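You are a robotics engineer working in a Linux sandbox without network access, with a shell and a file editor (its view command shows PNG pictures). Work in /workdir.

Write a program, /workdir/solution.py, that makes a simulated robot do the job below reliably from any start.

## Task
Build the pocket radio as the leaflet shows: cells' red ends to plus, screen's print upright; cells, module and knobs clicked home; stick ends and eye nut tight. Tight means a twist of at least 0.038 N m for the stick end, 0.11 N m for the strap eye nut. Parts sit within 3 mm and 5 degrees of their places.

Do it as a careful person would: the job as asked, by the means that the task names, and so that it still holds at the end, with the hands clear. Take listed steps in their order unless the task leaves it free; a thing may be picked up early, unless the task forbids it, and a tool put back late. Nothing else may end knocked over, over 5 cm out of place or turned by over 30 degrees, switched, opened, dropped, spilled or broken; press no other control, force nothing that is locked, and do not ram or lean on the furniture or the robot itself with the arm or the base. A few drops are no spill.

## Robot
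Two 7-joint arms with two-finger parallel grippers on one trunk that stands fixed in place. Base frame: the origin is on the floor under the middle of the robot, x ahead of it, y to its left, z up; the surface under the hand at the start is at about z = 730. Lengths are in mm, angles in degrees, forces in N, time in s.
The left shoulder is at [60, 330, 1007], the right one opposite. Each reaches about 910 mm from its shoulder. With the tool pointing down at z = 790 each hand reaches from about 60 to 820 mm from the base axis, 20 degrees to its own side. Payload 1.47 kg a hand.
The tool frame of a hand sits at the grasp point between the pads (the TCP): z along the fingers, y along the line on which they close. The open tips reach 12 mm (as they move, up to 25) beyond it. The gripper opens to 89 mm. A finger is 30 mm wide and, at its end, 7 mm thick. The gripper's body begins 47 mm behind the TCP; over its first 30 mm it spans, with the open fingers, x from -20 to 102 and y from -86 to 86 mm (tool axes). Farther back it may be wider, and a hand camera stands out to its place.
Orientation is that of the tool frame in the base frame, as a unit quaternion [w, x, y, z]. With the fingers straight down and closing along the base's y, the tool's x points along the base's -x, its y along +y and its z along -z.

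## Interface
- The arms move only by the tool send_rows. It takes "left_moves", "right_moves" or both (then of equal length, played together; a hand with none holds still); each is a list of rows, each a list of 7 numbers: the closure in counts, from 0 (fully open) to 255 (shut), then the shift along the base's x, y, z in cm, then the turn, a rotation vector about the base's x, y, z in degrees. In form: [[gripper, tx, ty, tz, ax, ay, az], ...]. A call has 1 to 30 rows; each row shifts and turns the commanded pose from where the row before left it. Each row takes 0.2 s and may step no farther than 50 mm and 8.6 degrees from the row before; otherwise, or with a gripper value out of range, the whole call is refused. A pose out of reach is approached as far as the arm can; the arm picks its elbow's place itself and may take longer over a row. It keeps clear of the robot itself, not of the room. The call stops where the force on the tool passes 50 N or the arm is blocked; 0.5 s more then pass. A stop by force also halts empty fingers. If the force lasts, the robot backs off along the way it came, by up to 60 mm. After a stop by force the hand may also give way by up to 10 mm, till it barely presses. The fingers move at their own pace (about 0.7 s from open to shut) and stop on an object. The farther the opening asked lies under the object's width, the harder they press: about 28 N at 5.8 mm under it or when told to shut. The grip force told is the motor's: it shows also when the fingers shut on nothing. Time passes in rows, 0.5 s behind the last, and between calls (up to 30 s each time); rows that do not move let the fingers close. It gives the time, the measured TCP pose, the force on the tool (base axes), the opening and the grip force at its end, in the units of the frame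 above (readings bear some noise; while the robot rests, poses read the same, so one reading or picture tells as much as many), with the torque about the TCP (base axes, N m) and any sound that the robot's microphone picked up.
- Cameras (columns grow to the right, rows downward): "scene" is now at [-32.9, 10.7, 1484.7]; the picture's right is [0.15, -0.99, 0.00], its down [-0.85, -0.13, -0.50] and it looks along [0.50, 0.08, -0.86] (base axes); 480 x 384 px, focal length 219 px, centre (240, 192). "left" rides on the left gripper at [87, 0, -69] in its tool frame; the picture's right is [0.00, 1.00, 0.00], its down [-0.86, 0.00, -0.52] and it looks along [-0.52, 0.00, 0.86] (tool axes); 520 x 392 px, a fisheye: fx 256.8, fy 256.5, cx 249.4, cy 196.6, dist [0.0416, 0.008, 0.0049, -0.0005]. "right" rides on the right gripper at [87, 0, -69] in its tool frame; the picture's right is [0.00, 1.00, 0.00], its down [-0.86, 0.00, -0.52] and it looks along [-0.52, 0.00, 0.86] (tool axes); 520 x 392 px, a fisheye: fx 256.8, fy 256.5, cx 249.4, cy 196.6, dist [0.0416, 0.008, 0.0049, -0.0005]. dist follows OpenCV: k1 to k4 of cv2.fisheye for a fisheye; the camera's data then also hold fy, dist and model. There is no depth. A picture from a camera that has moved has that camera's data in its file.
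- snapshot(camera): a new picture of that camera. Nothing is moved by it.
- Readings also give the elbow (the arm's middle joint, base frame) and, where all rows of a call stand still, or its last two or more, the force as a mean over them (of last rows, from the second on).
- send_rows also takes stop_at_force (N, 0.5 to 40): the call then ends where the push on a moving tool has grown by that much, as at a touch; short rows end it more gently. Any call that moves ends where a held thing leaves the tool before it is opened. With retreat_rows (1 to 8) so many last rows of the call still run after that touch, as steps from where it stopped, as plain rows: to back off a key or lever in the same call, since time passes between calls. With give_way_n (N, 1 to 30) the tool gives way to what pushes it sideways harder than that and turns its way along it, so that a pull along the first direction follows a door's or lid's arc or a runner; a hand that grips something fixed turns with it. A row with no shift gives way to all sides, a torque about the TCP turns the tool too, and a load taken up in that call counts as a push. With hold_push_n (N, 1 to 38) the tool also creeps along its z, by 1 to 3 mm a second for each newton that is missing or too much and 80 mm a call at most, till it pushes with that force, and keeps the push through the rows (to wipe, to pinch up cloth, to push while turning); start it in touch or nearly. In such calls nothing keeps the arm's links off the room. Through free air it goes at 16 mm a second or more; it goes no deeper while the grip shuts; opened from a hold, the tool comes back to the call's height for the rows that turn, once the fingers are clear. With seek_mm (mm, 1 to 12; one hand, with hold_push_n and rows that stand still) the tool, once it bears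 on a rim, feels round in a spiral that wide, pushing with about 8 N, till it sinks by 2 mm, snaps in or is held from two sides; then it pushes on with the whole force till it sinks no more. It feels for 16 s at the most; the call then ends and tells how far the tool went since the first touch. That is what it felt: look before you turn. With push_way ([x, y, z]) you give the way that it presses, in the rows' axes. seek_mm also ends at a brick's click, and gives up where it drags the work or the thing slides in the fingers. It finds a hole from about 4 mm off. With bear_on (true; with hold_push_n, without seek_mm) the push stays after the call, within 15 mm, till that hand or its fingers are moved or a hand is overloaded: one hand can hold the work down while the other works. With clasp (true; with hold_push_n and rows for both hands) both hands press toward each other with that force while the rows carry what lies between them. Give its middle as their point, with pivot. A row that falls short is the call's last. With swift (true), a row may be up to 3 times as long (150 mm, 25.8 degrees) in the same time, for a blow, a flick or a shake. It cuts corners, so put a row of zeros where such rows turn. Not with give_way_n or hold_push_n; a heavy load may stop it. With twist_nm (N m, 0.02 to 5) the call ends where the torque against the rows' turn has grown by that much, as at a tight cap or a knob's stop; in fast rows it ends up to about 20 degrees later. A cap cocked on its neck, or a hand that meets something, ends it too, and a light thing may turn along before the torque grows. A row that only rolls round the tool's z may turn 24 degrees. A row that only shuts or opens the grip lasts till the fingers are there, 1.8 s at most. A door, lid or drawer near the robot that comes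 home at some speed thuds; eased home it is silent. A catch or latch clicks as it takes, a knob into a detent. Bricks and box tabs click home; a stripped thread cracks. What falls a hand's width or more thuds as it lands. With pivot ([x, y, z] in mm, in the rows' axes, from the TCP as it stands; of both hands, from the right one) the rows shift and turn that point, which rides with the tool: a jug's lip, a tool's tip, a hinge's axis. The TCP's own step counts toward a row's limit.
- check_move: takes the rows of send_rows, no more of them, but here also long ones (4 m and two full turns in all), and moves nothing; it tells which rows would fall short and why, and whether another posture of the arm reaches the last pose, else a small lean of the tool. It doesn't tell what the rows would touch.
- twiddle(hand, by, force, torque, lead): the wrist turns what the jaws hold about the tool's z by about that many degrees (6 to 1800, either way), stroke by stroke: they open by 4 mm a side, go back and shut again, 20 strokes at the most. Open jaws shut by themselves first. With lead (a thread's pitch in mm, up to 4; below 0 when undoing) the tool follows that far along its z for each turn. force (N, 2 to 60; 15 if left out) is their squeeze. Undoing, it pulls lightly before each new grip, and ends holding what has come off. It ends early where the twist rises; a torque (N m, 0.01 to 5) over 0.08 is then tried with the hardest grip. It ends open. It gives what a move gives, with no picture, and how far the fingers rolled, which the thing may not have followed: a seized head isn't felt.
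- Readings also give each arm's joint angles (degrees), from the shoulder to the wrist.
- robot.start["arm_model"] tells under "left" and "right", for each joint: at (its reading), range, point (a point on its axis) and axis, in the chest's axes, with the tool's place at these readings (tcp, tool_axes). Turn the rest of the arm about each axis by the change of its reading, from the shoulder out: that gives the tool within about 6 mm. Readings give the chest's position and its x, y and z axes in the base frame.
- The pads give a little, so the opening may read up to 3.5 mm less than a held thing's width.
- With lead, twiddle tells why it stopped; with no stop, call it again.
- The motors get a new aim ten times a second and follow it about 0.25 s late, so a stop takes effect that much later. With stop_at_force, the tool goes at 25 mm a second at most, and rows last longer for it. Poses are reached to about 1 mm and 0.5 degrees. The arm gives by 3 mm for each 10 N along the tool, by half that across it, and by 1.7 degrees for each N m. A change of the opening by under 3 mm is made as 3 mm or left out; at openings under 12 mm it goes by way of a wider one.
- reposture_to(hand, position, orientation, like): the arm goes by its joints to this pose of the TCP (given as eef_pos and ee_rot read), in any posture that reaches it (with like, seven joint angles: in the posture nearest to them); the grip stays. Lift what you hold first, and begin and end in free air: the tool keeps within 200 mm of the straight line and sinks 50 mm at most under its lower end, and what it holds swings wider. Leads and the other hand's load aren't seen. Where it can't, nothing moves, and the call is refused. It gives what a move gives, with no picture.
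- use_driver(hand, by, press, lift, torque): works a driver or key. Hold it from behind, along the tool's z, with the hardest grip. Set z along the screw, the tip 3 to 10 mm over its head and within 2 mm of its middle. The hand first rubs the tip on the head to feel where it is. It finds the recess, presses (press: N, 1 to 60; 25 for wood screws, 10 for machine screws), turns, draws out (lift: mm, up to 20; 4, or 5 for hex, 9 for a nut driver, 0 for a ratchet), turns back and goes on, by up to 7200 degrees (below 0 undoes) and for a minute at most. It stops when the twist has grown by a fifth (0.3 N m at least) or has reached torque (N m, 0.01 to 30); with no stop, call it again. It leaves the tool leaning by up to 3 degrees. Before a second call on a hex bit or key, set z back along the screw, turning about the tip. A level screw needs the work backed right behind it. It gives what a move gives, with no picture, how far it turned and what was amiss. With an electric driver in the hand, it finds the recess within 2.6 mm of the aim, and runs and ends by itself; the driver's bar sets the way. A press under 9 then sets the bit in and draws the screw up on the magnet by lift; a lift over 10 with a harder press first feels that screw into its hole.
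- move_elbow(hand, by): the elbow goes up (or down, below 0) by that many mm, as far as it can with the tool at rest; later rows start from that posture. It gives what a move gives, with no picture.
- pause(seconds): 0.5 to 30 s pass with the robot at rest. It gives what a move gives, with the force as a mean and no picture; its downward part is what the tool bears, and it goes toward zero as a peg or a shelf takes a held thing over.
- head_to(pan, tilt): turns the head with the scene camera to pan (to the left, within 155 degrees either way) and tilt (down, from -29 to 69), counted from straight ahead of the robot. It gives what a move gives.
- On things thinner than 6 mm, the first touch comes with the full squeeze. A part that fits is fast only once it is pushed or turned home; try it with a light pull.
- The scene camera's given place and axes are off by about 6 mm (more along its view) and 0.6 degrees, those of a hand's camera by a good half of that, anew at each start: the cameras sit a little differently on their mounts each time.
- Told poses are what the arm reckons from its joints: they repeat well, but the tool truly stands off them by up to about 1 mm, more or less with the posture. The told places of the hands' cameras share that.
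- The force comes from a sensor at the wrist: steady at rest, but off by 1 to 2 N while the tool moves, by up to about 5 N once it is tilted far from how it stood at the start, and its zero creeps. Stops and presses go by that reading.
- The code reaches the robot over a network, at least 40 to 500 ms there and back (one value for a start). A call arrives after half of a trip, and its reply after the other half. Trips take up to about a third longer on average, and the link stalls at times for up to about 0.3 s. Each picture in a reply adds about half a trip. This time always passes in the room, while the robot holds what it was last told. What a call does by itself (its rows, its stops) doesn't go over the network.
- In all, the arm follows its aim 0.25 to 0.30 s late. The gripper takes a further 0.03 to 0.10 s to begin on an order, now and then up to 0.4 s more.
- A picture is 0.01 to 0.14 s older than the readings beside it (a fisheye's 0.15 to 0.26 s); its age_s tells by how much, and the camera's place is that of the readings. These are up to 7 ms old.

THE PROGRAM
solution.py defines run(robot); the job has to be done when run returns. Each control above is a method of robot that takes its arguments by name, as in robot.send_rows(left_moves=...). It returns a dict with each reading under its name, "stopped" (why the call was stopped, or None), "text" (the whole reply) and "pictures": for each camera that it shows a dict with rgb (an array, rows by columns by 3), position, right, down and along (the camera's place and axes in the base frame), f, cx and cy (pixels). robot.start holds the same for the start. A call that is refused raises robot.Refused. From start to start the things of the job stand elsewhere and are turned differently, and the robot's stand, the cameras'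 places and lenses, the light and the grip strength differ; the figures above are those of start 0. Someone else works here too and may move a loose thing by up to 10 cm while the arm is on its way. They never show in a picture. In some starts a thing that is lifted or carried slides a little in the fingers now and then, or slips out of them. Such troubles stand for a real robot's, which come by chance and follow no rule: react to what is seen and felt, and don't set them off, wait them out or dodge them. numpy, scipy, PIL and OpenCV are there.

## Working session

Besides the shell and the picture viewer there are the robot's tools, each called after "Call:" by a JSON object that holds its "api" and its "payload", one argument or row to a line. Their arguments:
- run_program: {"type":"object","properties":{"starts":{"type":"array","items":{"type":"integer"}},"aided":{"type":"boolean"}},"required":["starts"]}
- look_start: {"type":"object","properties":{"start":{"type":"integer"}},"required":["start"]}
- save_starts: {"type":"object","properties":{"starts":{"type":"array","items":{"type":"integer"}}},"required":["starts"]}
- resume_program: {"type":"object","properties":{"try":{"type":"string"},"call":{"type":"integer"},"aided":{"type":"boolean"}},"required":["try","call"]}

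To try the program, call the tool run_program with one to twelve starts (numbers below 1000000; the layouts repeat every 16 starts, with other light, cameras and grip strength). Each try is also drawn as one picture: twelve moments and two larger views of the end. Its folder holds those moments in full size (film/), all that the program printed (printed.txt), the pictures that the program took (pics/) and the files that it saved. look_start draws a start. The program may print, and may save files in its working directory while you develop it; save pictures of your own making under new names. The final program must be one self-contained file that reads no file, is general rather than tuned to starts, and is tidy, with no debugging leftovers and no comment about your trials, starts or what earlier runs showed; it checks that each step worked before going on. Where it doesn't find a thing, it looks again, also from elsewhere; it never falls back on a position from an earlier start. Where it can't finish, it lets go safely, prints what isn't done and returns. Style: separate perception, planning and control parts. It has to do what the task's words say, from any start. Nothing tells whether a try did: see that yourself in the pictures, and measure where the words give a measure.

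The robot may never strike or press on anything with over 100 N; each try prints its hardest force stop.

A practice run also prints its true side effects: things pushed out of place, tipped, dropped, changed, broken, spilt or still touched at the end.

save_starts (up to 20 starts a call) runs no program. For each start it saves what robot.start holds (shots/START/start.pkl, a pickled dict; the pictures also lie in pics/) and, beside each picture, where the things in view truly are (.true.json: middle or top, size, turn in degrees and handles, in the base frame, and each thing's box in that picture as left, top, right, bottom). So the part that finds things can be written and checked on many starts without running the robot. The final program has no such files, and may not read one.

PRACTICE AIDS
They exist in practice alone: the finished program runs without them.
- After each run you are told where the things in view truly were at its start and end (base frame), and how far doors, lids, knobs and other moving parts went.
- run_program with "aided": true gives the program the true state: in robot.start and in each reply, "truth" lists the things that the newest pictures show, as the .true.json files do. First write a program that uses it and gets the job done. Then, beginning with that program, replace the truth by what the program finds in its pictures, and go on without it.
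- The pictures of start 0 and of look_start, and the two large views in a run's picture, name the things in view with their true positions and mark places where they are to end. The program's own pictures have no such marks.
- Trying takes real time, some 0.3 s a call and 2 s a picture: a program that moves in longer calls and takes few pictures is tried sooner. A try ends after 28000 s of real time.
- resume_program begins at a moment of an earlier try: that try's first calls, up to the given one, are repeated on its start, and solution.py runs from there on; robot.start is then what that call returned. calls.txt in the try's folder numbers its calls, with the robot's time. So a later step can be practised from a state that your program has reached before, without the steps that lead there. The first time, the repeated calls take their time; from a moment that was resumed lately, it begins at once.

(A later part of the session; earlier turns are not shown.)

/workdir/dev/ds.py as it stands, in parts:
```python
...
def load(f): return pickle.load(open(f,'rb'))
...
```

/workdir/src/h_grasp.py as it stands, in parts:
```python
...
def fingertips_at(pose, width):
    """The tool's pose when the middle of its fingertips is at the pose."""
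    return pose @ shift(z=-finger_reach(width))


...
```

```bash
cd /workdir && cat src/g_arm.py src/h_grasp.py; cat dev/test_plan.py dev/ds.py
```

```text
# ======================================================================================
# Planning
# ======================================================================================

CRUISE_Z = 852.0
TIP_LEAN = -15.0
STAND_LEAN = 69.0


def hand_at(tool, opening):
    return Thing(hand_shape(round(opening)), tool)


def raised(tool, height=CRUISE_Z):
    return placed(tool, (*tool[:2, 3], max(tool[2, 3], height)))


class Arm:
    """The kinematics of one arm, with the elbow up and, as far as it can be, in the plane of shoulder and hand."""

    def __init__(self, start, side):
        model = start["arm_model"][side]
        chest, tool = np.eye(4), np.eye(4)
        chest[:3] = np.transpose([*start["chest axes"], start["chest position"]])
        tool[:3] = np.transpose([*model["tool_axes"], model["tcp"]])
        self.side, self.sign = side, 1 if side == "left" else -1
        self.readings, self.tool = np.array(model["at"]), chest @ tool
        self.points, self.axes = apply(chest, model["point"]), unit(model["axis"] @ chest[:3, :3].T)
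        self.limits = np.add(model["range"], (6, -6))
        self.limits[3] = 40, 176

    def forward(self, joints):
        """The tool's pose, and a point on each joint's axis with that axis."""
        pose, points, axes = np.eye(4), [], []
        for point, axis, angle in zip(self.points, self.axes, joints - self.readings):
            points.append(apply(pose, point))
            axes.append(pose[:3, :3] @ axis)
            link = turn(axis, angle)
            pose = pose @ placed(link, point - link[:3, :3] @ point)
        return pose @ self.tool, np.array(points), np.array(axes)

    def polar(self, position):
        """The distance and the bearing of a position from the shoulder."""
        offset = (position - self.points[0])[:2]
        return norm(offset), heading(offset)

    def pose_at(self, distance, bearing, height, yaw, lean=np.zeros(3)):
        position = self.points[0, :2] + distance * turn(Z, bearing)[:2, 0]
        return shift(*position, height) @ turn(lean) @ turn(Z, yaw) @ DOWN

    def coordinates(self, tool, wrist=None):
        """What pose_at takes for this pose; the yaw is wound as far as the last joint is."""
        distance, bearing = self.polar(tool[:3, 3])
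        lean = swing(-Z, tool[:3, 2])
        usual = bearing + self.sign * (180 + (wrist or 0))
        yaw = usual + wrapped(heading(-(turn(-lean) @ tool)[:3, 0]) - usual)
        return np.r_[distance, bearing, tool[2, 3], yaw, lean]

    def wrist_angle(self, tool):
        """Roughly where the last joint stands for this pose."""
        _, bearing, _, yaw = self.coordinates(tool)[:4]
        return self.sign * (yaw - bearing) - 180

    def posture(self, tool):
        """The joint angles for a pose, or None if it is out of reach."""
        bearing = self.polar(tool[:3, 3])[1]
        wanted = np.array([-self.sign * bearing, 10, 0, 120, 0, 50, np.clip(self.wrist_angle(tool), -160, 160)])
        joints = wanted
        for count in range(70):
            pose, points, axes = self.forward(joints)
            miss = np.r_[(tool[:3, 3] - pose[:3, 3]) / 5, turn_between(pose, tool)]
            if count > 15 and norm(miss) < 0.1:
                return joints
            slopes = np.r_[np.radians(np.cross(axes, pose[:3, 3] - points).T) / 5, axes.T]
            if count > 15:
                slopes = slopes * ((joints > self.limits[:, 0]) & (joints < self.limits[:, 1]))
            back = slopes.T @ np.linalg.inv(slopes @ slopes.T + 1e-3 * np.eye(6))
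            change = back @ miss + (count < 15) * 0.3 * (np.eye(7) - back @ slopes) @ (wanted - joints)
            joints = np.clip(joints + change / max(1, np.abs(change).max() / 20), *self.limits.T)
        return None

    def path(self, start, start_wrist, end, end_wrist, step=40.0):
        """Poses a row apart that lead round the shoulder from one pose to the other."""
        first, last = self.coordinates(start, start_wrist), self.coordinates(end, end_wrist)
        span = last - first
        length = norm([span[0], np.radians(span[1]) * max(first[0], last[0]), span[2]])
        count = int(max(length / step, (abs(span[3]) + norm(span[4:])) / 8)) + 1
        return [self.pose_at(*values[:4], values[4:]) for values in np.linspace(first, last, count + 1)]


def levelled(thing):
    """The thing as it would lie on level ground: its steepest axis vertical."""
    axes = thing.pose[:3, :3].T
    steepest = axes[np.abs(axes[:, 2]).argmax()]
    return thing.at(nudged(thing.pose, np.r_[0, 0, 0, swing(steepest * np.sign(steepest[2]), Z)], thing.middle))


def stands(thing):
    return thing.pose[2, 2] > 0.85


def is_round(thing):
    return thing.kind.symmetry == ROUND


def fingertips_at(pose, width):
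    """The tool's pose when the middle of its fingertips is at the pose."""
    return pose @ shift(z=-finger_reach(width))


def building_grasps(thing):
    """Tool poses and widths by which a standing part can go straight into the radio."""
    pose = thing.pose
    if thing.shape is CELL:
        pose = nudged(pose, np.r_[0, 0, 0, swing(pose[:3, 0], unit(np.cross(pose[:3, 1], Z)))])
    turns = range(0, 360, min(thing.kind.symmetry, 180))
    return [(fingertips_at(pose @ shift(*place) @ turn(Z, yaw + extra) @ DOWN, width), width)
            for place, yaw, width in thing.kind.grips for extra in turns if stands(thing)]


def level_directions(thing):
    """The level directions along which the jaws can take a part."""
    if is_round(thing) and abs(thing.pose[2, 2]) > 0.85:
        return [turn(Z, yaw)[:3, 0] for yaw in range(0, 360, 45)]
    axes = thing.pose[:3, :3].T
    first = axes[2] if abs(axes[2, 2]) < 0.85 else axes[1]
    return [turn(Z, heading(first) + yaw)[:3, 0] for yaw in range(0, 360, 90)]


def tipping_grasps(thing):
    """Grasps from which a quarter turn stands a lying part up, or lays down one that is on its head.

    The end that is to go down juts out beside the fingers, and the camera is on the other side.
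    """
    points, grasps = thing.points(), []
    low, high = points[:, 2].min(), points[:, 2].max()
    on_head = thing.pose[2, 2] < -0.85
    for way in level_directions(thing)[:None if on_head else 1]:
        width, axis = np.ptp(points @ np.cross(Z, way)), way if on_head else thing.pose[:3, 2]
        for lift in {0, max(high - low - 19, 0)}:
            corner = np.r_[thing.middle[:2], low + lift + 11]
            corner += way * ((points @ axis).min() + 6.5 - corner @ axis) / (way @ axis)
            pose = shift(*corner) @ turn(Z, heading(way) + 180) @ turn(Y, TIP_LEAN) @ DOWN @ shift(10, 0, 5)
            grasps.append((fingertips_at(pose, width), width))
    return [grasp for grasp in grasps if grasp[1] < 70 and not stands(thing)]


def carrying_grasps(thing):
    """Grasps that only serve to bring a part to a better place."""
    points, grasps = thing.points(), building_grasps(thing)
    low, high = np.percentile(apply(thing.pose, thing.shape.solids[0].corners)[:, 2], (0, 100))
    for way in level_directions(thing):
        across = np.cross(Z, way)
        width, most = np.ptp(points @ across), min(np.ptp(points @ way) / 2, 24)
        for offset, height in itertools.product((0, -most, most), {low + 2, max(high - 12, low + 2)}):
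            pose = shift(*(thing.middle + offset * way)[:2], height) @ turn(Z, heading(way)) @ DOWN
            grasps += [(fingertips_at(pose, width), width)] * (width < 70)
    leaning = [(shift(z=2.6) @ tool @ shift(z=finger_reach(width)) @ turn(Y, lean) @ shift(z=-finger_reach(width)), width)
               for tool, width in grasps for lean in (-15, 15) if high - low > 17]
    return grasps + leaning


@dataclasses.dataclass(eq=False)
class Plan:
    """How one arm takes a part and where it brings it: into its seat, or else down on a better place."""

    arm: Arm
    thing: Thing
    pick: np.ndarray
    width: float
    opening: float
    cost: float
    end: np.ndarray = None
    builds: bool = False

    def hover(self):
        """The pose from which the open fingers go straight down over the part."""
        nearest = apply(inverse(self.pick), self.thing.points())[:, 2].min()
        return self.pick @ shift(z=nearest - finger_reach(self.opening) - 10)


class Planner:
    """Chooses arm, grasp and destination. After failures it is given some chance, so that it tries other ways."""

    def __init__(self, world, arms):
        self.world, self.arms = world, arms
        self.active, self.chance = None, 0.0
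        self.random = np.random.default_rng(0)

    def jitter(self):
        return self.chance * self.random.random()

    def plan(self, thing, step):
        """The best next move for a part, or None."""
        others = self.world.others(thing)
        return (self.building(thing, step, others) or self.moving(thing, tipping_grasps, step, others)
                or self.moving(thing, carrying_grasps, step, others))

    def strain(self, arm, tool):
        """A cost for working near the limits of an arm."""
        return (max(abs(arm.polar(tool[:3, 3])[0] - 470) - 170, 0) + max(abs(arm.wrist_angle(tool)) - 140, 0)
                + 0.2 * max(-arm.sign * tool[1, 3], 0))

    def reaches(self, arm, tool):
        """Whether the arm gets to the pose from above, with its wrist clear of the bench and the leaflet."""
        joints = arm.posture(tool) if arm.sign * tool[1, 3] > -220 else None
        if joints is None or arm.posture(raised(tool)) is None:
            return False
        forearm = np.linspace(*arm.forward(joints)[1][[3, 5]], 5)
        return forearm[:, 2].min() > BOARD_Z + 100 and self.world.surroundings.clearance(forearm).min() > 55

    def room(self, tool, opening, others):
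        """How far the hand stays from other things; below zero if it meets one or the ground."""
        hand = hand_at(tool, opening)
        if hand.gap(self.world.floor, 1) < 0.3:
            return -1.0
        return hand.gap([self.world.surroundings, *self.world.near(tool[:3, 3], others, 130)], 8)

    def picks(self, thing, grasps, others, arms):
        """The plans for taking a part that have room and are within reach, the best first."""
        plans = []
        for tool, width in grasps:
            for margin in (14, 10, 7):
                plan = Plan(None, thing, tool, width, width + margin, 0)
                room = self.room(tool, plan.opening, others)
                if room > 1.5 and min(self.room(tool, width, others), self.room(plan.hover(), plan.opening, others)) > 1:
                    askew = norm((tool @ shift(z=finger_reach(width)))[:2, 3] - thing.middle[:2])
                    cost = 12 * (14 - margin) + 12 * (8 - room) + 2 * askew + 2 * norm(swing(-Z, tool[:3, 2]))
                    plans += [dataclasses.replace(plan, arm=arm, cost=cost + self.strain(arm, tool) + self.jitter()
                                                  + 30 * (arm is not self.active)) for arm in arms]
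                    break
        return (plan for plan in sorted(plans, key=lambda plan: plan.cost) if self.reaches(plan.arm, plan.pick))

    def leads(self, plan, end):
        """Whether the arm gets from the pick to the end pose, past the leaflet."""
        arm = plan.arm
        if not self.reaches(arm, end):
            return False
        path = arm.path(raised(plan.pick), arm.posture(plan.pick)[6], raised(end), arm.posture(end)[6])
        return all(hand_at(tool, plan.width).gap([self.world.surroundings], 5) > 2 for tool in path[::2])

    def seat(self, step):
        return self.world.site @ shift(*step.seat)

    def builders(self, step):
        """The arms that can work at the step's seat."""
        tip = self.seat(step) @ shift(*step.kind.grips[0][0])
        return [arm for arm in self.arms if arm.polar(tip[:3, 3])[0] < 709 and arm.sign * tip[1, 3] > -220]

    def building(self, thing, step, others):
        """A plan that takes the part straight to its seat."""
        for plan in self.picks(thing, building_grasps(thing), others, self.builders(step)):
            ends = [end for end, width in building_grasps(thing.at(self.seat(step)))
                    if width == plan.width and self.same_hold(plan, thing.at(self.seat(step)), end)]
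            wrist = plan.arm.wrist_angle
            ends.sort(key=lambda end: self.strain(plan.arm, end) + 0.1 * abs(wrist(end) - wrist(plan.pick)) + self.jitter())
            for end in ends:
                if hand_at(end, plan.opening).gap([self.world.surroundings], 5) > 2 and self.leads(plan, end):
                    return dataclasses.replace(plan, end=end, builds=True)
        return None

    @staticmethod
    def same_hold(plan, seated, end):
        """Whether the part, held as in the plan, lies rightly in its seat with the fingers where they have room."""
        carried = seated.back @ end @ inverse(plan.pick) @ plan.thing.pose
        closing = (seated.back @ end)[:3, 1]
        return (norm(carried[:3, 3]) < 1 and abs(wrapped(heading(carried[:3, 1]) - 90, seated.kind.symmetry)) < 2
                and (is_round(seated) or any(abs(closing @ turn(Z, yaw)[:3, 1]) > 0.99 for _, yaw, _ in seated.kind.grips)))

    def moving(self, thing, grasps_of, step, others):
        """A plan that sets the part down where the next move is possible."""
        tipping = grasps_of is tipping_grasps
        for plan in itertools.islice(self.picks(thing, grasps_of(thing), others, self.arms), 4):
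            for spot in self.spots(plan, step, others):
                for end, landed in self.set_downs(plan, spot, tipping):
                    if (landed.gap([self.world.jig, *others], 9) > 8 and self.room(end, plan.opening, others) > 4
                            and self.leads(plan, end) and self.leads_on(landed, step, others)):
                        return dataclasses.replace(plan, end=end)
        return None

    def leads_on(self, thing, step, others):
        if stands(thing):
            return self.building(thing, step, others) is not None
        return any(self.picks(thing, tipping_grasps(thing), others, self.arms))

    def spots(self, plan, step, others):
        """Some free places on the board that both the carrying and a building arm reach, the best first."""
        world, radius = self.world, plan.thing.shape.radius
        local = np.array([(x, y, 1.5) for x in range(-160, 91, 15) for y in range(-290, 291, 15)])
        spots = apply(world.site, local)
        room = np.min([thing.clearance(spots * (1, 1, 0) + (0, 0, z)) for thing in [world.jig, world.strips, *others]
                       for z in (BOARD_Z + 1.5, BOARD_Z + 6)], 0, initial=radius + 35,
                      where=np.arange(2 * len(others) + 4)[:, None] != 3)
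        room = np.minimum(room, 15 + (np.array([150, 320]) - np.abs(local[:, :2] + (35, 0))).min(1))
        stretch = [np.maximum(np.abs(norm((spots - arm.points[0])[:, :2]) - 460) - 120, 0)
                   + np.maximum(-arm.sign * spots[:, 1] - 100, 0) for arm in [plan.arm, *self.builders(step)]]
        cost = (stretch[0] + np.min(stretch[1:], 0, initial=1e3) - 6 * room + 0.1 * norm(spots - plan.thing.middle)
                + self.chance * self.random.random(len(spots)))
        chosen = []
        for spot in spots[cost.argsort()]:
            if len(chosen) < 8 and all(norm(spot - other) > 40 for other in chosen):
                chosen.append(spot)
        return chosen

    def set_downs(self, plan, spot, tipping):
        """Tool poses that set the held part on the spot, each with the part as it will then lie."""
        arm, thing = plan.arm, plan.thing
        held = inverse(plan.pick) @ thing.pose
        if tipping:
            bearing = arm.polar(spot)[1]
            poses = [turn(Z, bearing + arm.sign * yaw) @ turn(Y, STAND_LEAN) @ DOWN @ held for yaw in (70, 95, 50, -70, -95)]
        else:
            level = levelled(thing).pose
            square = heading(level_directions(thing)[0])
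            poses = [turn(Z, yaw - square) @ level for yaw in range(0, 360, 30)]
            poses.sort(key=lambda pose: abs(wrapped(heading(pose[:3, 1]) - heading(level[:3, 1]))) + self.jitter())
        for pose in poses:
            lowered = self.on_ground(thing.at(pose), spot)
            yield lowered.pose @ inverse(held), self.on_ground(levelled(lowered), spot)

    def on_ground(self, thing, spot):
        """The thing, moved without turning until it rests over the spot."""
        thing = thing.at(shift(*spot - thing.middle) @ thing.pose)
        points = thing.points()
        return thing.at(shift(z=(self.world.ground(points) - points[:, 2]).max()) @ thing.pose)

    def look_pose(self, arm, place, height, twist, lean=0.0):
        """A pose over the place, or as near to it as the arm gets, with the camera turned by the twist."""
        distance, bearing = arm.polar(place)
        for most in range(700, 560, -20):
            tool = arm.pose_at(np.clip(distance, 250, most), bearing, height, bearing + arm.sign * twist) @ turn(Y, lean)
            if arm.posture(tool) is not None and hand_at(tool, WIDEST).gap([self.world.surroundings], 5) > 2:
                break
        return tool

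    def face_look_pose(self, arm, thing):
        """A pose from which the camera sees the part's telling face from low down, or None."""
        face = telling_face(thing)
        for distance in (52, 75, 100):
            tool = shift(*face[:3, 3]) @ turn(Z, heading(-face[:3, 2])) @ turn(Y, TIP_LEAN) @ DOWN @ shift(z=-distance)
            if self.room(tool, WIDEST, self.world.radio + self.world.loose) > 4 and self.reaches(arm, tool):
                return tool
        return None
import sys; sys.path.insert(0,'/workdir/dev')
from ds import *
import time,json
def true_things(T):
    out=[]
    for t in T:
        if t['name'] not in NAMES: continue
        K=KINDS[NAMES[t['name']]]; k=K.name; c=np.array(t['centre'],float)
        R=turn(Z,t['yaw']+90) if k in('cell','screen board','face shell','link module') else turn(Z,t['yaw'])
        if t['tilt']>60 and k!='cell': R=turn(Z,t['yaw'])@turn(Y,t['tilt'])
        out.append(Thing(K.shape,shift(*c)@R@shift(*-K.shape.middle),K))
    return out
S={**load('/workdir/dev/survey0.pkl'),**load('/workdir/dev/survey1.pkl')}
cal=load('/workdir/dev/cal.pkl'); rng=np.random.default_rng(1)
for s in range(int(sys.argv[1]),16,2):
    st=load(f'/workdir/shots/{s}/start.pkl'); site=cal[s,'left'][1]; W=World(site); arms=[Arm(st,h) for h in('left','right')]
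    T={(t['name'],tuple(t['centre'])):t for v in views(s,'survey') for t in v.truth}
    th=true_things(T.values()); P=Planner(W,arms); t0=time.time()
    for i,t in enumerate(th):
        m=[p for k,p in S[s] if k==t.kind.name and norm(apply(p,t.shape.middle)-t.middle)<5]
        if m and t.shape.radius>30: th[i]=t.at(m[0])
        else:
            pts=t.points(); th[i]=t.at(shift(z=(W.ground(pts)-pts[:,2]).max())@t.pose) if abs((W.ground(pts)-pts[:,2]).max())<2 else t
    W.loose=th; out=[]
    for step in STEPS:
        o=''
        for n in range(4):
            plans=[p for p in (P.plan(t,step) for t in W.loose if t.kind is step.kind) if p]
            if not plans: o+='!'; W.loose.remove([t for t in W.loose if t.kind is step.kind][0]); break
            p=min(plans,key=lambda p:p.cost-500*p.builds); P.active=p.arm; W.loose.remove(p.thing); c=p.arm.side[0]
            o+=(c.upper() if p.builds else c+('t' if p.end[2,2]>-.6 else 's'))+('' if p.opening-p.width>13 else str(round(p.opening-p.width)))
            if p.builds: break
            if len(sys.argv)>2: print(step.name,(p.end[:3,3]-site[:3,3]).round(),p.arm.posture(p.end).round())
            u=levelled(p.thing.at(p.end@inverse(p.pick)@p.thing.pose)); W.loose.append(P.on_ground(u,u.middle))
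        W.build_in(Thing(step.kind.shape,P.seat(step),step.kind)); out.append(o)
    print(s,' '.join(out),'t %.0f'%(time.time()-t0))
import sys,glob,pickle,os,numpy as np,cv2
np.set_printoptions(linewidth=200,suppress=True,precision=2)
src=''.join(open(f).read() for f in sorted(glob.glob('/workdir/src/*.py')))
exec(compile(src,'src','exec'),globals())
RUNS={int(d.split('start')[1])%16:d for d in glob.glob('/workdir/runs/01[01]_start*')}
def load(f): return pickle.load(open(f,'rb'))
def save(n,im): cv2.imwrite(n,np.ascontiguousarray(np.clip(im,0,255).astype(np.uint8)[...,::-1]))
def grid(ims,n):
    ims=list(ims)
    while len(ims)%n: ims.append(np.zeros_like(ims[0]))
    return np.vstack([np.hstack(ims[i:i+n]) for i in range(0,len(ims),n)])
def mkview(f):
    d=load(f); h=d['hand']; v=View(d['pic'],d['state'][h+'_eef_pos'],d['state'][h+'_grip_width']); v.hand=h; v.truth=d['truth']; v.file=f; v.state=d['state']; return v
def views(s,tag='',h=''): return [mkview(f) for f in sorted(glob.glob(f'{RUNS[s]}/snap_*{h}_{tag}*.pkl'))]
def true(v,name,near=None):
    t=[t for t in v.truth if t['name']==name]
    if near is not None: t.sort(key=lambda t:np.hypot(*(np.array(t['centre'])-near)[:2]))
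    return t[0] if t else None
class Virt:
    """upright virtual pinhole view toward c for drawing"""
    def __init__(s,v,c,size,px,g=.7):
        s.v=v; s.c=np.array(c,float); s.e=v.camera[:3,3]; a=unit(s.c-s.e); r=np.cross(a,Z)
        if norm(r)<.1: r=-v.camera[:3,0]
        s.r=unit(r-a*(a@r)); s.d=np.cross(a,s.r); s.a=a; s.k=px/size; s.px=px
        t=(np.arange(px)-px/2+.5)/s.k; uv=v.project(s.c+t[None,:,None]*s.r+t[:,None,None]*s.d).astype(np.float32)
        im=cv2.remap(v.rgb,uv[...,0],uv[...,1],cv2.INTER_CUBIC); s.im=(255*(np.clip(im,0,255)/255)**g).astype(np.uint8)
    def uv(s,P):
        d=P-s.e; d=d*(norm(s.c-s.e)/(d@s.a))[:,None]; return np.c_[d@s.r,d@s.d]*s.k+s.px/2-.5
    def dots(s,P,col=(0,255,255),r=1):
        for u in s.uv(P): cv2.circle(s.im,tuple(int(x) for x in np.round(u*16)),int(r*16),col,-1,cv2.LINE_AA,4)
        return s
    def text(s,t): cv2.putText(s.im,t,(3,12),0,.42,(255,255,0),1,cv2.LINE_AA); return s
INV={'cell':'lithium cell','link module':'link module','screen board':'screen board','throttle gimbal':'throttle gimbal','pitch gimbal':'pitch gimbal','face shell':'radio face shell','knob':'trim knob','stick end':'stick end','eye nut':'strap eye nut'}
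def cviews(s,tag='',h=''):
    cal=load('/workdir/dev/cal.pkl'); V=views(s,tag,h)
    for v in V: v.camera=v.tool@cal[s,v.hand][0]; v.shell=cal[s,v.hand][1]
    return V
NAMES={'lithium cell':'cell','link module':'link module','screen board':'screen board','throttle gimbal':'throttle gimbal','pitch gimbal':'pitch gimbal','radio face shell':'face shell','trim knob':'knob','stick end':'stick end','strap eye nut':'eye nut'}
def tilt(p): return np.degrees(np.arccos(np.clip(p[2,2],-1,1)))
```

```bash
cd /workdir && cat dev/ctl.py dev/rec.py dev/collect.py dev/dump_fits.py dev/test_survey.py; ps aux | grep python | head; ls dev/*.pkl; cat /tmp/a.txt | tail -n 3
```

```text
import numpy as np, pickle, time, json
from scipy.spatial.transform import Rotation as Rot
DOWN = np.array([[-1.,0,0],[0,1,0],[0,0,-1]])
def rz(a): return Rot.from_euler('z',a,degrees=True).as_matrix()
def ry(a): return Rot.from_euler('y',a,degrees=True).as_matrix()
def rx(a): return Rot.from_euler('x',a,degrees=True).as_matrix()
CAM=np.array([87.,0,-69])
def tip(w): return np.interp(w,[0,8,19,33,47,68,89],[24.6,25.2,25.4,24.8,23.3,19,12.1])
def counts(w): return float(np.clip((88.8-w)/.35,0,255))
N=[0]
ARM={'left': {'at': [46.74, -10.96, -18.24, 113.22, -3.49, 77.2, -150.45], 'range': [[-175.0, 175.0], [-116.0, 118.0], [-175.0, 175.0], [-3.0, 181.0], [-175.0, 175.0], [-95.0, 178.0], [-175.0, 175.0]], 'point': [[60.0, 330.0, 0.0], [60.0, 330.0, 0.0], [21.8, 370.6, 287.7], [67.3, 346.2, 297.1], [375.0, 176.9, 296.8], [375.0, 176.9, 296.8], [441.1, 139.4, 199.9]], 'axis': [[0.0, 0.0, -1.0], [0.7283, 0.6853, 0.0], [0.1303, -0.1385, -0.9818], [0.4811, 0.8746, -0.0595], [-0.8481, 0.4815, 0.2211], [0.4937, 0.8696, -0.0002], [-0.0003, 0.0004, 1.0]], 'slides': [False, False, False, False, False, False, False], 'tcp':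 [441.2, 139.3, 50.1], 'tool_axes': [[-1.0, 0.0005, -0.0003], [0.0005, 1.0, -0.0004], [0.0003, -0.0004, -1.0]]}, 'right': {'at': [-34.46, 24.08, 51.6, 91.5, -19.43, 73.88, -159.86], 'range': [[-175.0, 175.0], [-116.0, 118.0], [-175.0, 175.0], [-3.0, 181.0], [-175.0, 175.0], [-95.0, 178.0], [-175.0, 175.0]], 'point': [[60.0, -330.0, 0.0], [60.0, -330.0, 0.0], [158.6, -397.7, 267.5], [206.4, -380.6, 254.2], [543.2, -284.4, 229.5], [543.2, -284.4, 229.5], [614.6, -258.2, 132.5]], 'axis': [[0.0, 0.0, 1.0], [0.5659, 0.8245, 0.0], [0.3364, -0.2309, 0.913], [-0.2384, 0.917, 0.3197], [0.9019, 0.3311, -0.2772], [-0.3446, 0.9388, 0.0002], [0.0003, 0.0003, -1.0]], 'slides': [False, False, False, False, False, False, False], 'tcp': [614.6, -258.1, -17.3], 'tool_axes': [[-1.0, -0.0002, -0.0003], [-0.0002, 1.0, 0.0003], [0.0003, 0.0003, -1.0]]}}
class Arm:
    def __init__(s,m,chest):
        s.q0=np.array(m['at']); s.rng=np.array(m['range']); s.pt=np.array(m['point'])+chest; s.ax=np.array(m['axis']); s.ax/=np.linalg.norm(s.ax,axis=1)[:,None]
        s.tcp=np.array(m['tcp'])+chest; s.R0=np.array(m['tool_axes']).T
    def fk(s,q):
        R=np.eye(3); t=np.zeros(3); P=[]; A=[]
        Rs=Rot.from_rotvec(s.ax*np.radians(q-s.q0)[:,None]).as_matrix()
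        for i in range(7):
            P.append(R@s.pt[i]+t); A.append(R@s.ax[i])
            t=t+R@(s.pt[i]-Rs[i]@s.pt[i]); R=R@Rs[i]
        return R@s.tcp+t,R@s.R0,np.array(P),np.array(A)
    def ik(s,p,R,q,qref=None):
        q=np.array(q,float); qref=q.copy() if qref is None else np.array(qref,float)
        for it in range(80):
            p1,R1,P,A=s.fk(q)
            e=np.r_[(p-p1)/300,Rot.from_matrix(R@R1.T).as_rotvec()]
            J=np.r_[np.cross(A,p1-P).T/300,A.T]
            Ji=J.T@np.linalg.inv(J@J.T+1e-3*np.eye(6))
            dq=Ji@e
            if it<60: dq=dq+(np.eye(7)-Ji@J)@np.radians(qref-q)*.2
            dq=np.degrees(dq); dq*=min(1,20/(np.abs(dq).max()+1e-9))
            q=np.clip(q+dq,s.rng[:,0]+3,s.rng[:,1]-3)
        return q,np.linalg.norm(e)
class Hand:
    def __init__(s,robot,h):
        s.r=robot; s.h=h; s.sg=1 if h=='left' else -1; s.last=robot.start; s.sh=np.array([60,330*s.sg,1007.])
        s.arm=Arm(ARM[h],np.array([0,0,1007.]))
        s.sync(); w=s.last[h+'_grip_width']; s.g=255 if s.last[h+'_gripper_force']>5 else counts(w)
    def __getitem__(s,k): return s.last[s.h+'_'+k]
    def meas(s):
        q=s['ee_rot']; return np.array(s['eef_pos'],float), Rot.from_quat([q[1],q[2],q[3],q[0]]).as_matrix()
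    def sync(s): s.p,s.R=s.meas()
    def split(s,p,R):
        z=R[:,2]; ax=np.cross([0,0,-1.],z); n=np.linalg.norm(ax); t=ax/max(n,1e-9)*np.arctan2(n,-z[2])
        Y=Rot.from_rotvec(-t).as_matrix()@R@DOWN.T; yaw=np.degrees(np.arctan2(Y[1,0],Y[0,0]))
        az=np.degrees(np.arctan2(p[1]-s.sh[1],p[0]-s.sh[0]))
        return t,az+s.sg*((s.sg*(yaw-az)+10)%360-10)
    def path(s,p,R,step=45,ang=8):
        t0,y0=s.split(s.p,s.R); t1,y1=s.split(p,R); d=np.array(p)-s.p
        n=int(max(1,np.ceil(np.linalg.norm(d)/step),np.ceil((abs(y1-y0)+np.degrees(np.linalg.norm(t1-t0)))/ang)))
        rows=[]; Rp=s.R
        for k in range(1,n+1):
            f=k/n; Rk=Rot.from_rotvec(t0+(t1-t0)*f).as_matrix()@rz(y0+(y1-y0)*f)@DOWN
            rows.append([s.g,*(d/n/10),*Rot.from_matrix(Rk@Rp.T).as_rotvec(degrees=True)]); Rp=Rk
        s.p=np.array(p,float); s.R=R
        return rows
    def send(s,rows,**k):
        rows=[[float(x) for x in r] for r in rows]
        for i in range(0,len(rows),30):
            s.last=s.r.send_rows(**{s.h+'_moves':rows[i:i+30]},**k)
            if s.last['stopped'] or 'hold_push_n' in k: s.sync(); break
        return s.last
    def show(s,t):
        p,R=s.meas(); extra={k:v for k,v in s.last.items() if not k.startswith(('left','right','chest','head','clock','text','truth','pictures','arm_model','stopped ','stops so')) and v}
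        print(f"{s.last['clock']:.0f} {s.h[0]} {t}",p.tolist(),'e',np.round(p-s.p,1).tolist(),'F',s['wrist_force'],'T',s['wrist_torque'],'w',s['grip_width'],s['gripper_force'],str(extra).replace('the force on the tool changed by as much as was asked; the commanded pose now lies on the row\'s line, as far along as the tool got','TOUCH')[:500] if extra else '')
    def go(s,p,R=None,step=45,**k):
        r=s.send(s.path(p,s.R if R is None else R,step),**k)
        if r['stopped'] and 'stop_at_force' not in k: s.show('go')
        return r
    def travel(s,p,R,z=850):
        s.send(s.path([*s.p[:2],max(z,s.p[2])],s.R)+s.path([*p[:2],max(z,p[2])],R)+s.path(p,R)+[[s.g,0,0,0,0,0,0]])
        if s.last['stopped'] or np.linalg.norm(s.meas()[0]-s.p)>2: s.show('travel'); print(s['joint angles'])
    def solve(s,p,R):
        t,yaw=s.split(p,R); az=np.degrees(np.arctan2(p[1]-s.sh[1],p[0]-s.sh[0]))
        q=np.array([-s.sg*az,10,0,120,0,50,np.clip(-180+s.sg*(yaw-az),-160,160)]); return s.arm.ik(np.array(p,float),R,q)
    def jump(s,p,R):
        q,e=s.solve(p,R); x,y,z,w=Rot.from_matrix(R).as_quat(); t0=s.last['clock']
        s.last=s.r.reposture_to(hand=s.h,position=[float(v) for v in p],orientation=[w,x,y,z],like=[float(v) for v in q])
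        s.p=np.array(p,float); s.R=R
        if np.abs(np.array(s['joint angles'])-q).max()>15: print('   jump',np.round(q).tolist(),round(e,3),'got',s['joint angles'],'e',np.round(s.meas()[0]-s.p,1),np.round(Rot.from_matrix(s.meas()[1]@R.T).as_rotvec(degrees=True),1),s.last['stopped'])
    def fine(s,p,R,tol=.6):
        for i in range(4):
            m,Rm=s.meas()
            if np.abs(m-p).max()<tol and Rot.from_matrix(Rm@R.T).magnitude()<.006: break
            if np.linalg.norm(m-s.p)>1.2 or Rot.from_matrix(Rm@s.R.T).magnitude()>.01: s.sync()
            s.send(s.path(np.array(p)+[0,0,2],R)+s.path(p,R)+[[s.g,0,0,0,0,0,0]])
        if i>1: print('   fine',i,np.round(s.meas()[0]-p,1))
    def hop(s,p,R,z=870):
        s.sync()
        if s.p[2]<z-5: s.go([*s.p[:2],z])
        for up in (0,30,70,None):
            if up is None: s.go([*p[:2],max(z,p[2])],R); print('   by rows',s['joint angles']); break
            try: s.jump([*p[:2],max(z,p[2])+up],R); break
            except s.r.Refused as e: print('   refused',up,e)
        s.sync(); s.go(p,R); s.fine(p,R)
    def grip(s,w):
        s.g=counts(w); s.send([[s.g,0,0,0,0,0,0]])
    def touch(s,d,f=3):
        s.go(s.p-[0,0,d],step=2,stop_at_force=f)
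    def push(s,f,n=8,**k):
        s.send([[s.g,0,0,0,0,0,0]]*n,hold_push_n=f,**k); s.show(f'push{f}')
    def snap(s,tag=''):
        r=s.r.snapshot(camera=s.h); N[0]+=1
        pickle.dump({'pic':r['pictures'][s.h],'truth':r.get('truth'),'hand':s.h,'state':{k:v for k,v in s.last.items() if k not in('pictures','truth')}},open(f'snap_{N[0]:02d}_{s.h}_{tag}.pkl','wb'))
        return r
    def park(s): s.hop(np.array([330,450*s.sg,950.]),rz(120*s.sg)@DOWN)
def tell(r,name,near=None):
    for t in r.get('truth') or []:
        if t['name']==name and (near is None or np.linalg.norm(np.array(t['centre'])[:2]-near[:2])<30): print('   TRUE',[v for k,v in t.items() if k not in('size','box')])


# ---- development only: records every picture with the readings before it
import pickle as _pk, time as _tm
class _Rec:
    def __init__(s, robot):
        s._r = robot; s._last = robot.start; s._n = 0; s.start = robot.start; s.Refused = robot.Refused; s.tag = ''
    def __getattr__(s, k):
        f = getattr(s._r, k)
        def call(**a):
            r = f(**a)
            if k == 'snapshot':
                s._n += 1; h = a['camera']; s.truth = r.get('truth')
                _pk.dump({'pic': r['pictures'][h], 'truth': r.get('truth'), 'hand': h, 'state': {k: v for k, v in s._last.items() if k not in ('pictures', 'truth', 'text')}}, open(f"snap_{s._n:03d}_{h}_{s.tag}.pkl", 'wb'))
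            elif k != 'check_move': s._last = r
            return r
        return call
def run(robot):
    t0=_tm.time(); print('begin',t0)
    robot=_Rec(robot); T=robot.start['truth']
    for side in ('left','right'): ARM[side]=robot.start['arm_model'][side]
    C=np.array([t['centre'] for t in T if t['name']=='radio back shell'][0]); C[2]=744
    hands={h:Hand(robot,h) for h in('left','right')}
    def snap(H,tag): robot.tag=tag; return robot.snapshot(camera=H.h)
    def az(H,p): return np.degrees(np.arctan2(p[1]-H.sh[1],p[0]-H.sh[0]))
    def jump(H,p,R):
        try: H.jump(p,R); return True
        except robot.Refused as e: print('refused',p,e); return False
    def roll(H,a):
        n=int(np.ceil(abs(a)/23)); H.send([[H.g,0,0,0,0,0,a/n]]*n); H.R=rz(a)@H.R
    jump(hands['right'],[330,-450,950.],rz(-120)@DOWN)
    parts={}
    for h,H in hands.items():
        sg=H.sg
        for y in (330,120):
            p=np.array([C[0]-30,C[1]+sg*y,1000.]); p[0]=min(p[0],560)
            yaw=sg*max(0,sg*az(H,p)+15)
            if jump(H,p,rz(yaw)@ry(15)@DOWN): snap(H,'survey')
            for t in robot.truth or []: parts[(t['name'],tuple(t['centre']))]=t
        a=az(H,C)
        p=C+[0,0,100]; d=np.hypot(*(p-H.sh)[:2])
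        if d>690: p[:2]=H.sh[:2]+(p-H.sh)[:2]*690/d
        if jump(H,p+[0,0,70],rz(a+sg*30)@DOWN):
            snap(H,'cal'); H.go(p); snap(H,'cal')
            for k in range(3): roll(H,sg*95); snap(H,'cal')
            H.go(p+[0,0,40])
        for (n,c),t in list(parts.items()):
            if n in('radio back shell','radio building board','scrap tray','radio leaflet') or 'plug' in n or abs(c[1]-C[1])>450 or sg*(c[1]-0)<0: continue
            p=np.array([c[0],c[1],870 if 'shell' in n else 835.]); d=np.hypot(*(p-H.sh)[:2])
            if d>700: p[:2]=H.sh[:2]+(p-H.sh)[:2]*700/d
            a=az(H,p)
            if jump(H,[*p[:2],870],rz(a+sg*20)@DOWN):
                H.go(p); snap(H,n.replace(' ','-')); roll(H,sg*80); snap(H,n.replace(' ','-')); H.go([*p[:2],870])
        jump(H,[330,450*sg,950.],rz(120*sg)@DOWN)
    print('end',_tm.time(),_tm.time()-t0,H.last['clock'])
import sys; sys.path.insert(0,'/workdir/dev')
import ds
from ds import *
out=[]; ex=ds.examine; cur={}
def rec(kind,views,place,ground,blockers):
    f=ex(kind,views,place,ground,blockers)
    TT={(u['name'],tuple(u['centre'])) for v in views for u in v.truth}
    e=min([norm(f.middle-np.array(cc)) for nn,cc in TT if nn==INV[kind.name]],default=999)
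    on=min([(norm(f.middle-np.array(cc)),nn) for nn,cc in TT if nn in NAMES],default=(999,''))
    out.append(dict(s=cur['s'],files=[v.file for v in views],kind=kind.name,pose=f.pose,score=f.score,e=e,on=on,blockers=[(b.kind.name if b.kind else None,b.pose) for b in blockers]))
    return f
ds.examine=rec
for s in range(int(sys.argv[1]),16,2):
    cur['s']=s
    V=cviews(s,'survey'); site=V[0].shell
    for v in V: v.balance(site)
    World(site).search(V,apply(site,WORK_AREA[0]),WORK_AREA[1])
    for n,k in NAMES.items():
        if k in('face shell','cell','throttle gimbal'): continue
        VV=cviews(s,n.replace(' ','-'))
        for i in range(0,len(VV),2):
            V=VV[i:i+2]; t=true(V[0],n,V[0].tool[:3,3]); c=np.array(t['centre']); site=V[0].shell
            for v in V: v.balance(site)
            World(site).search(V,c+[2,-3,0],(110,110))
pickle.dump(out,open(f'/workdir/dev/fits{sys.argv[1]}.pkl','wb'))
import sys; sys.path.insert(0,'/workdir/dev')
from ds import *
import time
res={}; bad=[]; out={}
for s in range(int(sys.argv[1]),16,2):
    V=cviews(s,'survey'); site=V[0].shell; t0=time.time()
    st=load(f'/workdir/shots/{s}/start.pkl'); p,sc=find_shell(View(st['pictures']['scene']),shift(500,0,BOARD_Z),(300,350)); msg=f'scene {p[:2,3]-site[:2,3]} {heading(p[:3,0]):.0f} {sc:.2f}'
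    for h in('left','right'):
        p2,sc=find_shell(views(s,'cal',h)[0],p,(50,50)); msg+=f' | {p2[:2,3]-site[:2,3]} {heading(p2[:3,0]):.0f} {sc:.2f}'
    for v in V: v.balance(site)
    T={(t['name'],tuple(t['centre'])):t for v in V for t in v.truth}
    W=World(site); W.search(V,apply(site,WORK_AREA[0]),WORK_AREA[1]); out[s]=[(t.kind.name,t.pose) for t in W.loose]
    for t in W.loose:
        k=t.kind.name; e=min(norm(t.middle-np.array(c)) for (n,c) in T if n==INV[k])
        if e>6: print(s,k,'sc %.2f e %.0f'%(t.score,e),(t.middle-site[:3,3]).round()); bad+=[Virt(min(V,key=lambda v:norm(v.camera[:3,3]-t.middle)),t.middle,80,160).text(f'{s} {k} {e:.0f}').im]
    print(s,'t %.0f'%(time.time()-t0),msg,[k for k,K in KINDS.items() if W.lacking(K)])
pickle.dump(out,open(f'/workdir/dev/survey{sys.argv[1]}.pkl','wb'))
if bad: save(f'/workdir/pics/s{sys.argv[1]}.png',grid(bad[:32],8))
agent     3389  0.0  0.0   4320  2612 ?        S    20:35   0:00 grep python
dev/cal.pkl
dev/cal_views.pkl
dev/colours.pkl
dev/dims.pkl
dev/fits.pkl
dev/survey0.pkl
dev/survey1.pkl
```

```bash
cd /workdir && ls runs runs/009*; cat runs/009*/printed.txt | cut -c1-420 | tail -60
```

```text
runs:
002_start1
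003_start0
004_start0
005_start0
006_start0
007_start0
008_start0
009_start0
010_start11
010_start15
010_start3
010_start6
010_start8
011_start16
011_start17
011_start18
011_start20
011_start21
011_start23
011_start25
011_start26
011_start28
011_start29
011_start30

runs/009_start0:
calls.txt
film
film.png
pics
printed.txt
snap_01_left_strap eye nutabove.pkl
snap_02_left_strap eye nutheld.pkl
snap_03_left_strap eye nutdown.pkl
snap_04_left_strap eye nutstood.pkl
snap_05_left_strap eye nutup.pkl
snap_06_left_strap eye nutover.pkl
snap_07_left_strap eye nuttouch.pkl
snap_08_left_tw.pkl
snap_09_left_strap eye nutdone.pkl
snap_10_left_trim knobup.pkl
snap_11_left_trim knobover.pkl
snap_12_left_trim knobtouch.pkl
snap_13_left_trim knobdone.pkl
snap_14_left_stick endabove.pkl
snap_15_left_stick endheld.pkl
snap_16_left_stick enddown.pkl
snap_17_left_stick endstood.pkl
snap_18_left_stick endup.pkl
snap_19_left_stick endover.pkl
snap_20_left_stick endtouch.pkl
snap_21_left_tw.pkl
snap_22_left_stick enddone.pkl
solution.py
   fine 3 [ 0.3 -0.   0.7]
352 l gripped [336.6, 111.4, 769.8] e [0.5, -0.3, 0.6] F [-0.1, 0.6, 0.0] T [-0.08, 0.0, 0.03] w 16.0 27.9 
hole in tool [-1.55858195e+01  6.63426464e-15  2.45675092e+01]
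   refused 0 it found no way there; nothing moved
   fine 3 [-0.6 -0.9 -0.1]
367 l down 2.0 [431.4, 176.5, 766.7] e [0.0, 0.0, 0.0] F [-0.1, -0.3, 0.8] T [0.07, -0.06, 0.02] w 16.0 27.9 {'stopped': "stopped in row 8 (left hand): TOUCH"}
   TRUE ['strap eye nut', [418.0, 163.0, 754.0], 68.0, 7, [741.0, 768.0]]
   TRUE ['strap eye nut', [419.0, 164.0, 753.0], 69.0, 0, [741.0, 765.0]]
   fine 3 [-0.2  0.3 -0.5]
383 l gripped [419.0, 164.0, 768.3] e [0.0, 0.0, -0.6] F [-0.3, 0.2, 0.4] T [-0.02, -0.03, 0.01] w 16.8 28.3 
   fine 3 [-0.1 -0.7 -0.2]
   TRUE ['strap eye nut', [454.0, 25.0, 815.0], 86.0, 1, [803.0, 828.0]]
394 l touch 7.9 [454.6, 24.5, 822.8] e [0.0, 0.0, 0.0] F [-0.1, 0.3, 0.6] T [-0.05, -0.02, 0.02] w 16.0 28.1 {'stopped': "stopped in row 6 (left hand): TOUCH"}
   TRUE ['strap eye nut', [455.0, 25.0, 808.0], 86.0, 1, [795.0, 820.0]]
412 l twiddle {'by': 720, 'force': 15, 'lead': 0.8, 'torque': 0.15} [453.4, 26.4, 827.5] e [0.0, 0.0, 0.0] F [-0.2, 0.2, 0.7] T [-0.02, -0.01, 0.02] w 0.0 21.7 {'stopped': 'the grip shut on nothing', 'fingers rolled': 60.0, 'strokes': 1}
['stops so far: 1, the hardest at 52 N', 'fingers rolled: 60.0', 'strokes: 1', 'stopped: the grip shut on nothing']
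   TRUE ['strap eye nut', [444.0, 38.0, 795.0], 15.0, 89, [784.0, 806.0]]
414 l twiddle {'by': 1800, 'force': 15, 'lead': 0.8, 'torque': 0.15} [453.4, 26.4, 827.5] e [0.0, 0.0, 0.0] F [-0.2, 0.5, 0.6] T [-0.06, -0.02, 0.02] w 0.0 21.5 {'stopped': 'the jaws are shut, and hold nothing'}
['stops so far: 1, the hardest at 52 N', 'fingers rolled: 0.0', 'strokes: 0', 'stopped: the jaws are shut, and hold nothing']
   fine 3 [-0.4  0.4  0.1]
   fine 3 [ 0.   0.9 -0.1]
435 l gripped [271.0, 117.8, 768.9] e [0.0, 0.8, 0.1] F [-0.1, 0.4, 0.8] T [-0.06, 0.0, 0.02] w 16.0 27.8 
   TRUE ['trim knob', [431.0, 71.0, 799.0], 38.0, 1, [793.0, 806.0]]
442 l touch 10.0 [431.6, 71.1, 816.8] e [0.0, 0.0, 0.0] F [0.0, 0.0, 0.7] T [-0.01, 0.01, 0.01] w 16.0 27.7 {'stopped': "stopped in row 4 (left hand): TOUCH"}
   TRUE ['trim knob', [431.0, 71.0, 795.0], 38.0, 1, [789.0, 802.0]]
445 l push6 [432.3, 71.1, 816.8] e [0.0, 0.0, 0.0] F [-0.7, 0.8, 5.4] T [-0.03, -0.07, 0.02] w 16.0 28.2 
  dz 10.0
447 l push12 [432.9, 70.3, 816.6] e [0.0, 0.0, 0.0] F [-1.5, 1.4, 12.2] T [-0.01, -0.1, 0.04] w 16.0 27.6 
  dz 9.8
449 l push20 [434.3, 69.5, 816.7] e [0.0, 0.0, 0.0] F [-3.2, 2.0, 18.9] T [0.04, -0.22, 0.03] w 16.0 28.8 
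  dz 9.9
   TRUE ['trim knob', [435.0, 57.0, 783.0], 17.0, 90, [774.0, 793.0]]
   fine 3 [ 0.8 -1.1  1. ]
   fine 2 [ 0.4 -0.2  0.2]
470 l gripped [285.5, 19.3, 769.4] e [0.9, -1.1, 0.2] F [0.3, -0.8, 3.0] T [-0.06, -0.05, 0.04] w 12.4 28.3 
hole in tool [-1.50681814e+01  1.00000138e-15  2.64993609e+01]
   refused 0 it found no way there; nothing moved
   refused 30 it found no way there; nothing moved
   refused 70 it found no way there; nothing moved
   by rows [7.0, 36.1, -10.9, 103.5, 43.8, 102.6, -156.6]
   fine 3 [ 0.8 -0.2 -0.1]
487 l down 1.5 [433.8, 178.5, 766.4] e [0.0, 0.0, 0.0] F [0.0, -0.1, 1.6] T [0.09, -0.08, 0.04] w 12.4 27.6 {'stopped': "stopped in row 8 (left hand): TOUCH"}
   TRUE ['stick end', [420.0, 165.0, 750.0], 33.0, 7, [741.0, 760.0]]
   TRUE ['stick end', [420.0, 166.0, 750.0], 36.0, 0, [741.0, 759.0]]
   fine 2 [-0.5  0.3 -0.4]
   fine 3 [-0.1 -0.1  1. ]
506 l gripped [419.9, 165.9, 772.3] e [-0.1, -0.1, 1.0] F [0.1, 0.4, 0.5] T [-0.06, 0.02, 0.02] w 12.4 27.9 
   TRUE ['stick end', [473.0, -18.0, 809.0], 36.0, 0, [800.0, 818.0]]
516 l touch 5.7 [472.7, -18.8, 819.0] e [0.0, 0.0, 0.0] F [-0.2, 0.4, 1.1] T [-0.06, -0.04, 0.03] w 12.4 27.3 {'stopped': "stopped in row 8 (left hand): TOUCH"}
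   TRUE ['stick end', [473.0, -19.0, 797.0], 36.0, 0, [788.0, 806.0]]
563 l twiddle {'by': 720, 'force': 15, 'lead': 0.7, 'torque': 0.055} [471.3, -18.0, 818.7] e [0.0, 0.0, 0.0] F [0.0, 0.3, 0.4] T [-0.03, 0.01, 0.02] w 19.1 0.0 {'fingers rolled': 720.0, 'strokes': 6}
['stops so far: 1, the hardest at 52 N', 'fingers rolled: 720.0', 'strokes: 6']
   TRUE ['stick end', [472.0, -18.0, 795.0], 36.0, 0, [786.0, 804.0]]
619 l twiddle {'by': 1800, 'force': 15, 'lead': 0.7, 'torque': 0.055} [471.0, -19.6, 818.8] e [0.0, 0.0, 0.0] F [0.3, 0.4, 0.7] T [-0.05, 0.05, 0.01] w 19.1 0.1 {'stopped': 'the twist at the wrist rose to the torque asked for', 'fingers rolled': 701.0, 'strokes': 7}
['stops so far: 1, the hardest at 52 N', 'fingers rolled: 701.0', 'strokes: 7', 'stopped: the twist at the wrist rose to the torque asked for']
   TRUE ['stick end', [471.0, -19.0, 794.0], 43.0, 0, [785.0, 803.0]]
```

View /workdir/start0/pics/000_scene.png

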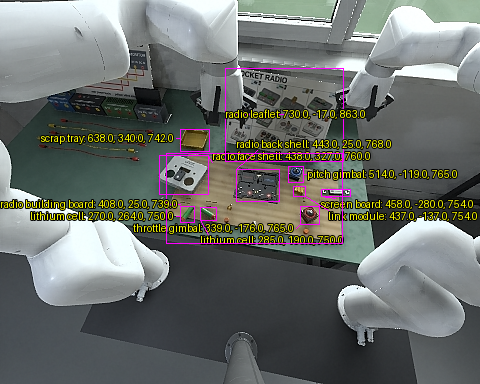

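```bash
cd /workdir && export OMP_NUM_THREADS=1; timeout 500 python3 dev/test_plan.py 0 2>&1 | tail -20; ls dev/fits*.pkl
```

```text
0 L L L R R R L ltL L L ltL ltL t 3
Traceback (most recent call last):
  File "/workdir/dev/test_plan.py", line 28, in <module>
    plans=[p for p in (P.plan(t,step) for t in W.loose if t.kind is step.kind) if p]
                      ^^^^^^^^^^^^^^^^^^^^^^^^^^^^^^^^^^^^^^^^^^^^^^^^^^^^^^^^
  File "/workdir/dev/test_plan.py", line 28, in <genexpr>
    plans=[p for p in (P.plan(t,step) for t in W.loose if t.kind is step.kind) if p]
                       ~~~~~~^^^^^^^^
  File "src", line 1057, in plan
  File "src", line 1133, in moving
  File "src", line 1017, in carrying_grasps
TypeError: can't multiply sequence by non-int of type 'numpy.bool'
dev/fits.pkl
```

```bash
cd /workdir && python3 - <<'E'
import pickle,glob
st=pickle.load(open('shots/0/start.pkl','rb'))
print([k for k in st])
print(st['text'][:1500])
E
cat runs/009_start0/calls.txt | cut -c1-200 | sed -n '1,5p;150,175p'
```

```text
['stopped', 'text', 'clock', 'left_eef_pos', 'left_ee_rot', 'left_wrist_force', 'left_wrist_torque', 'left_grip_width', 'left_gripper_force', 'left_joint angles', 'left_elbow', 'right_eef_pos', 'right_ee_rot', 'right_wrist_force', 'right_wrist_torque', 'right_grip_width', 'right_gripper_force', 'right_joint angles', 'right_elbow', 'chest position', 'chest axes', 'head pan, tilt', 'pictures', 'arm_model']
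clock: 0.0
left_eef_pos: [441.0, 139.6, 1057.1]
left_ee_rot: [0.0, 0.0, 1.0, 0.0]
left_wrist_force: [0.0, 0.0, 0.0]
left_wrist_torque: [0.0, 0.0, 0.0]
left_grip_width: 88.8
left_gripper_force: 0.0
left_joint angles: [46.7, -11.0, -18.2, 113.2, -3.5, 77.2, -150.4]
left_elbow: [67.2, 345.9, 1303.9]
right_eef_pos: [614.6, -257.7, 989.6]
right_ee_rot: [0.0, 0.0, 1.0, 0.0]
right_wrist_force: [0.0, 0.0, 0.0]
right_wrist_torque: [0.0, 0.0, 0.0]
right_grip_width: 88.8
right_gripper_force: 0.1
right_joint angles: [-34.5, 24.1, 51.6, 91.5, -19.4, 73.9, -159.9]
right_elbow: [206.9, -379.9, 1261.1]
chest position: [0.2, -0.1, 1006.9]
chest axes: [[1.0, 0.0004, 0.0], [-0.0004, 1.0, 0.0], [0.0, 0.0, 1.0]]
head pan, tilt: [8.8, 59.8]
1 2.4 s reposture_to
2 3.4 s send_rows
3 5.8 s reposture_to
4 6.7 s send_rows
5 8.8 s reposture_to
150 236.0 s send_rows
151 238.1 s reposture_to
152 239.3 s send_rows
153 240.7 s send_rows
154 242.0 s send_rows
155 243.3 s send_rows
156 244.6 s send_rows
157 244.7 s snapshot
158 249.9 s send_rows
159 250.0 s snapshot
160 252.4 s send_rows
161 254.3 s send_rows
162 255.3 s send_rows
163 255.5 s snapshot
164 256.8 s send_rows
165 258.2 s reposture_to
166 259.3 s send_rows
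167 259.4 s snapshot
168 262.0 s send_rows
169 263.3 s send_rows
170 265.1 s send_rows
171 266.6 s send_rows
172 268.5 s reposture_to
173 270.4 s send_rows
174 271.8 s send_rows
175 271.9 s snapshot
```

```bash
cd /workdir && python3 - <<'E'
import re
p='src/h_grasp.py'; s=open(p).read()
s=s.replace("            grasps += [(fingertips_at(pose, width), width)] * (width < 70)\n","            if width < 70:\n                grasps.append((fingertips_at(pose, width), width))\n")
open(p,'w').write(s)
E
export OMP_NUM_THREADS=1; (timeout 550 python3 dev/test_plan.py 0 2>&1 | tail -12) & timeout 550 python3 dev/test_plan.py 1 2>&1 | tail -12; wait; ls dev/fits*.pkl
```

```text
src:1002: RuntimeWarning: divide by zero encountered in divide
src:1002: RuntimeWarning: invalid value encountered in divide
src:1003: RuntimeWarning: invalid value encountered in matmul
0 L L L R R R L ltL L L ltL ltL t 5
2 L L L R R R L rsrtR R R rsrtR rtR t 6
4 L L L R R R L ltL L R rtR lsltL t 5
6 L L10 rtR R R R L lsltL L rsR rtR rsrtR t 8
8 L L R R R R L rtR R R rtR rtR t 6
10 L L R R R R L ltL L R lsltL ltL t 5
12 L lsL L L R R L lsrtR R L ltL rtR t 6
14 L L10 R R rsR R L ltL L L lsltL ltR t 7
src:1002: RuntimeWarning: divide by zero encountered in divide
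src:1002: RuntimeWarning: invalid value encountered in divide
src:1003: RuntimeWarning: invalid value encountered in matmul
1 L L L R R R L lsltL L L lsltL rtR t 7
3 L7 L R R R R L ltL L L ltL rtR t 4
5 L L L R R L L lsltL R R rtR ltL t 5
7 L L L R R R L ltL L L lsltL ltL t 6
9 L lsL R R R R L rtR R R rsrtR rtR t 10
11 L L L R R L L lsltL L R rsrtR rtR t 6
13 L L R ! R R L rtR R lsL ltL ltR t 6
15 L L R R R R L ltL R rsR rtR rtR t 6
dev/fits.pkl
```

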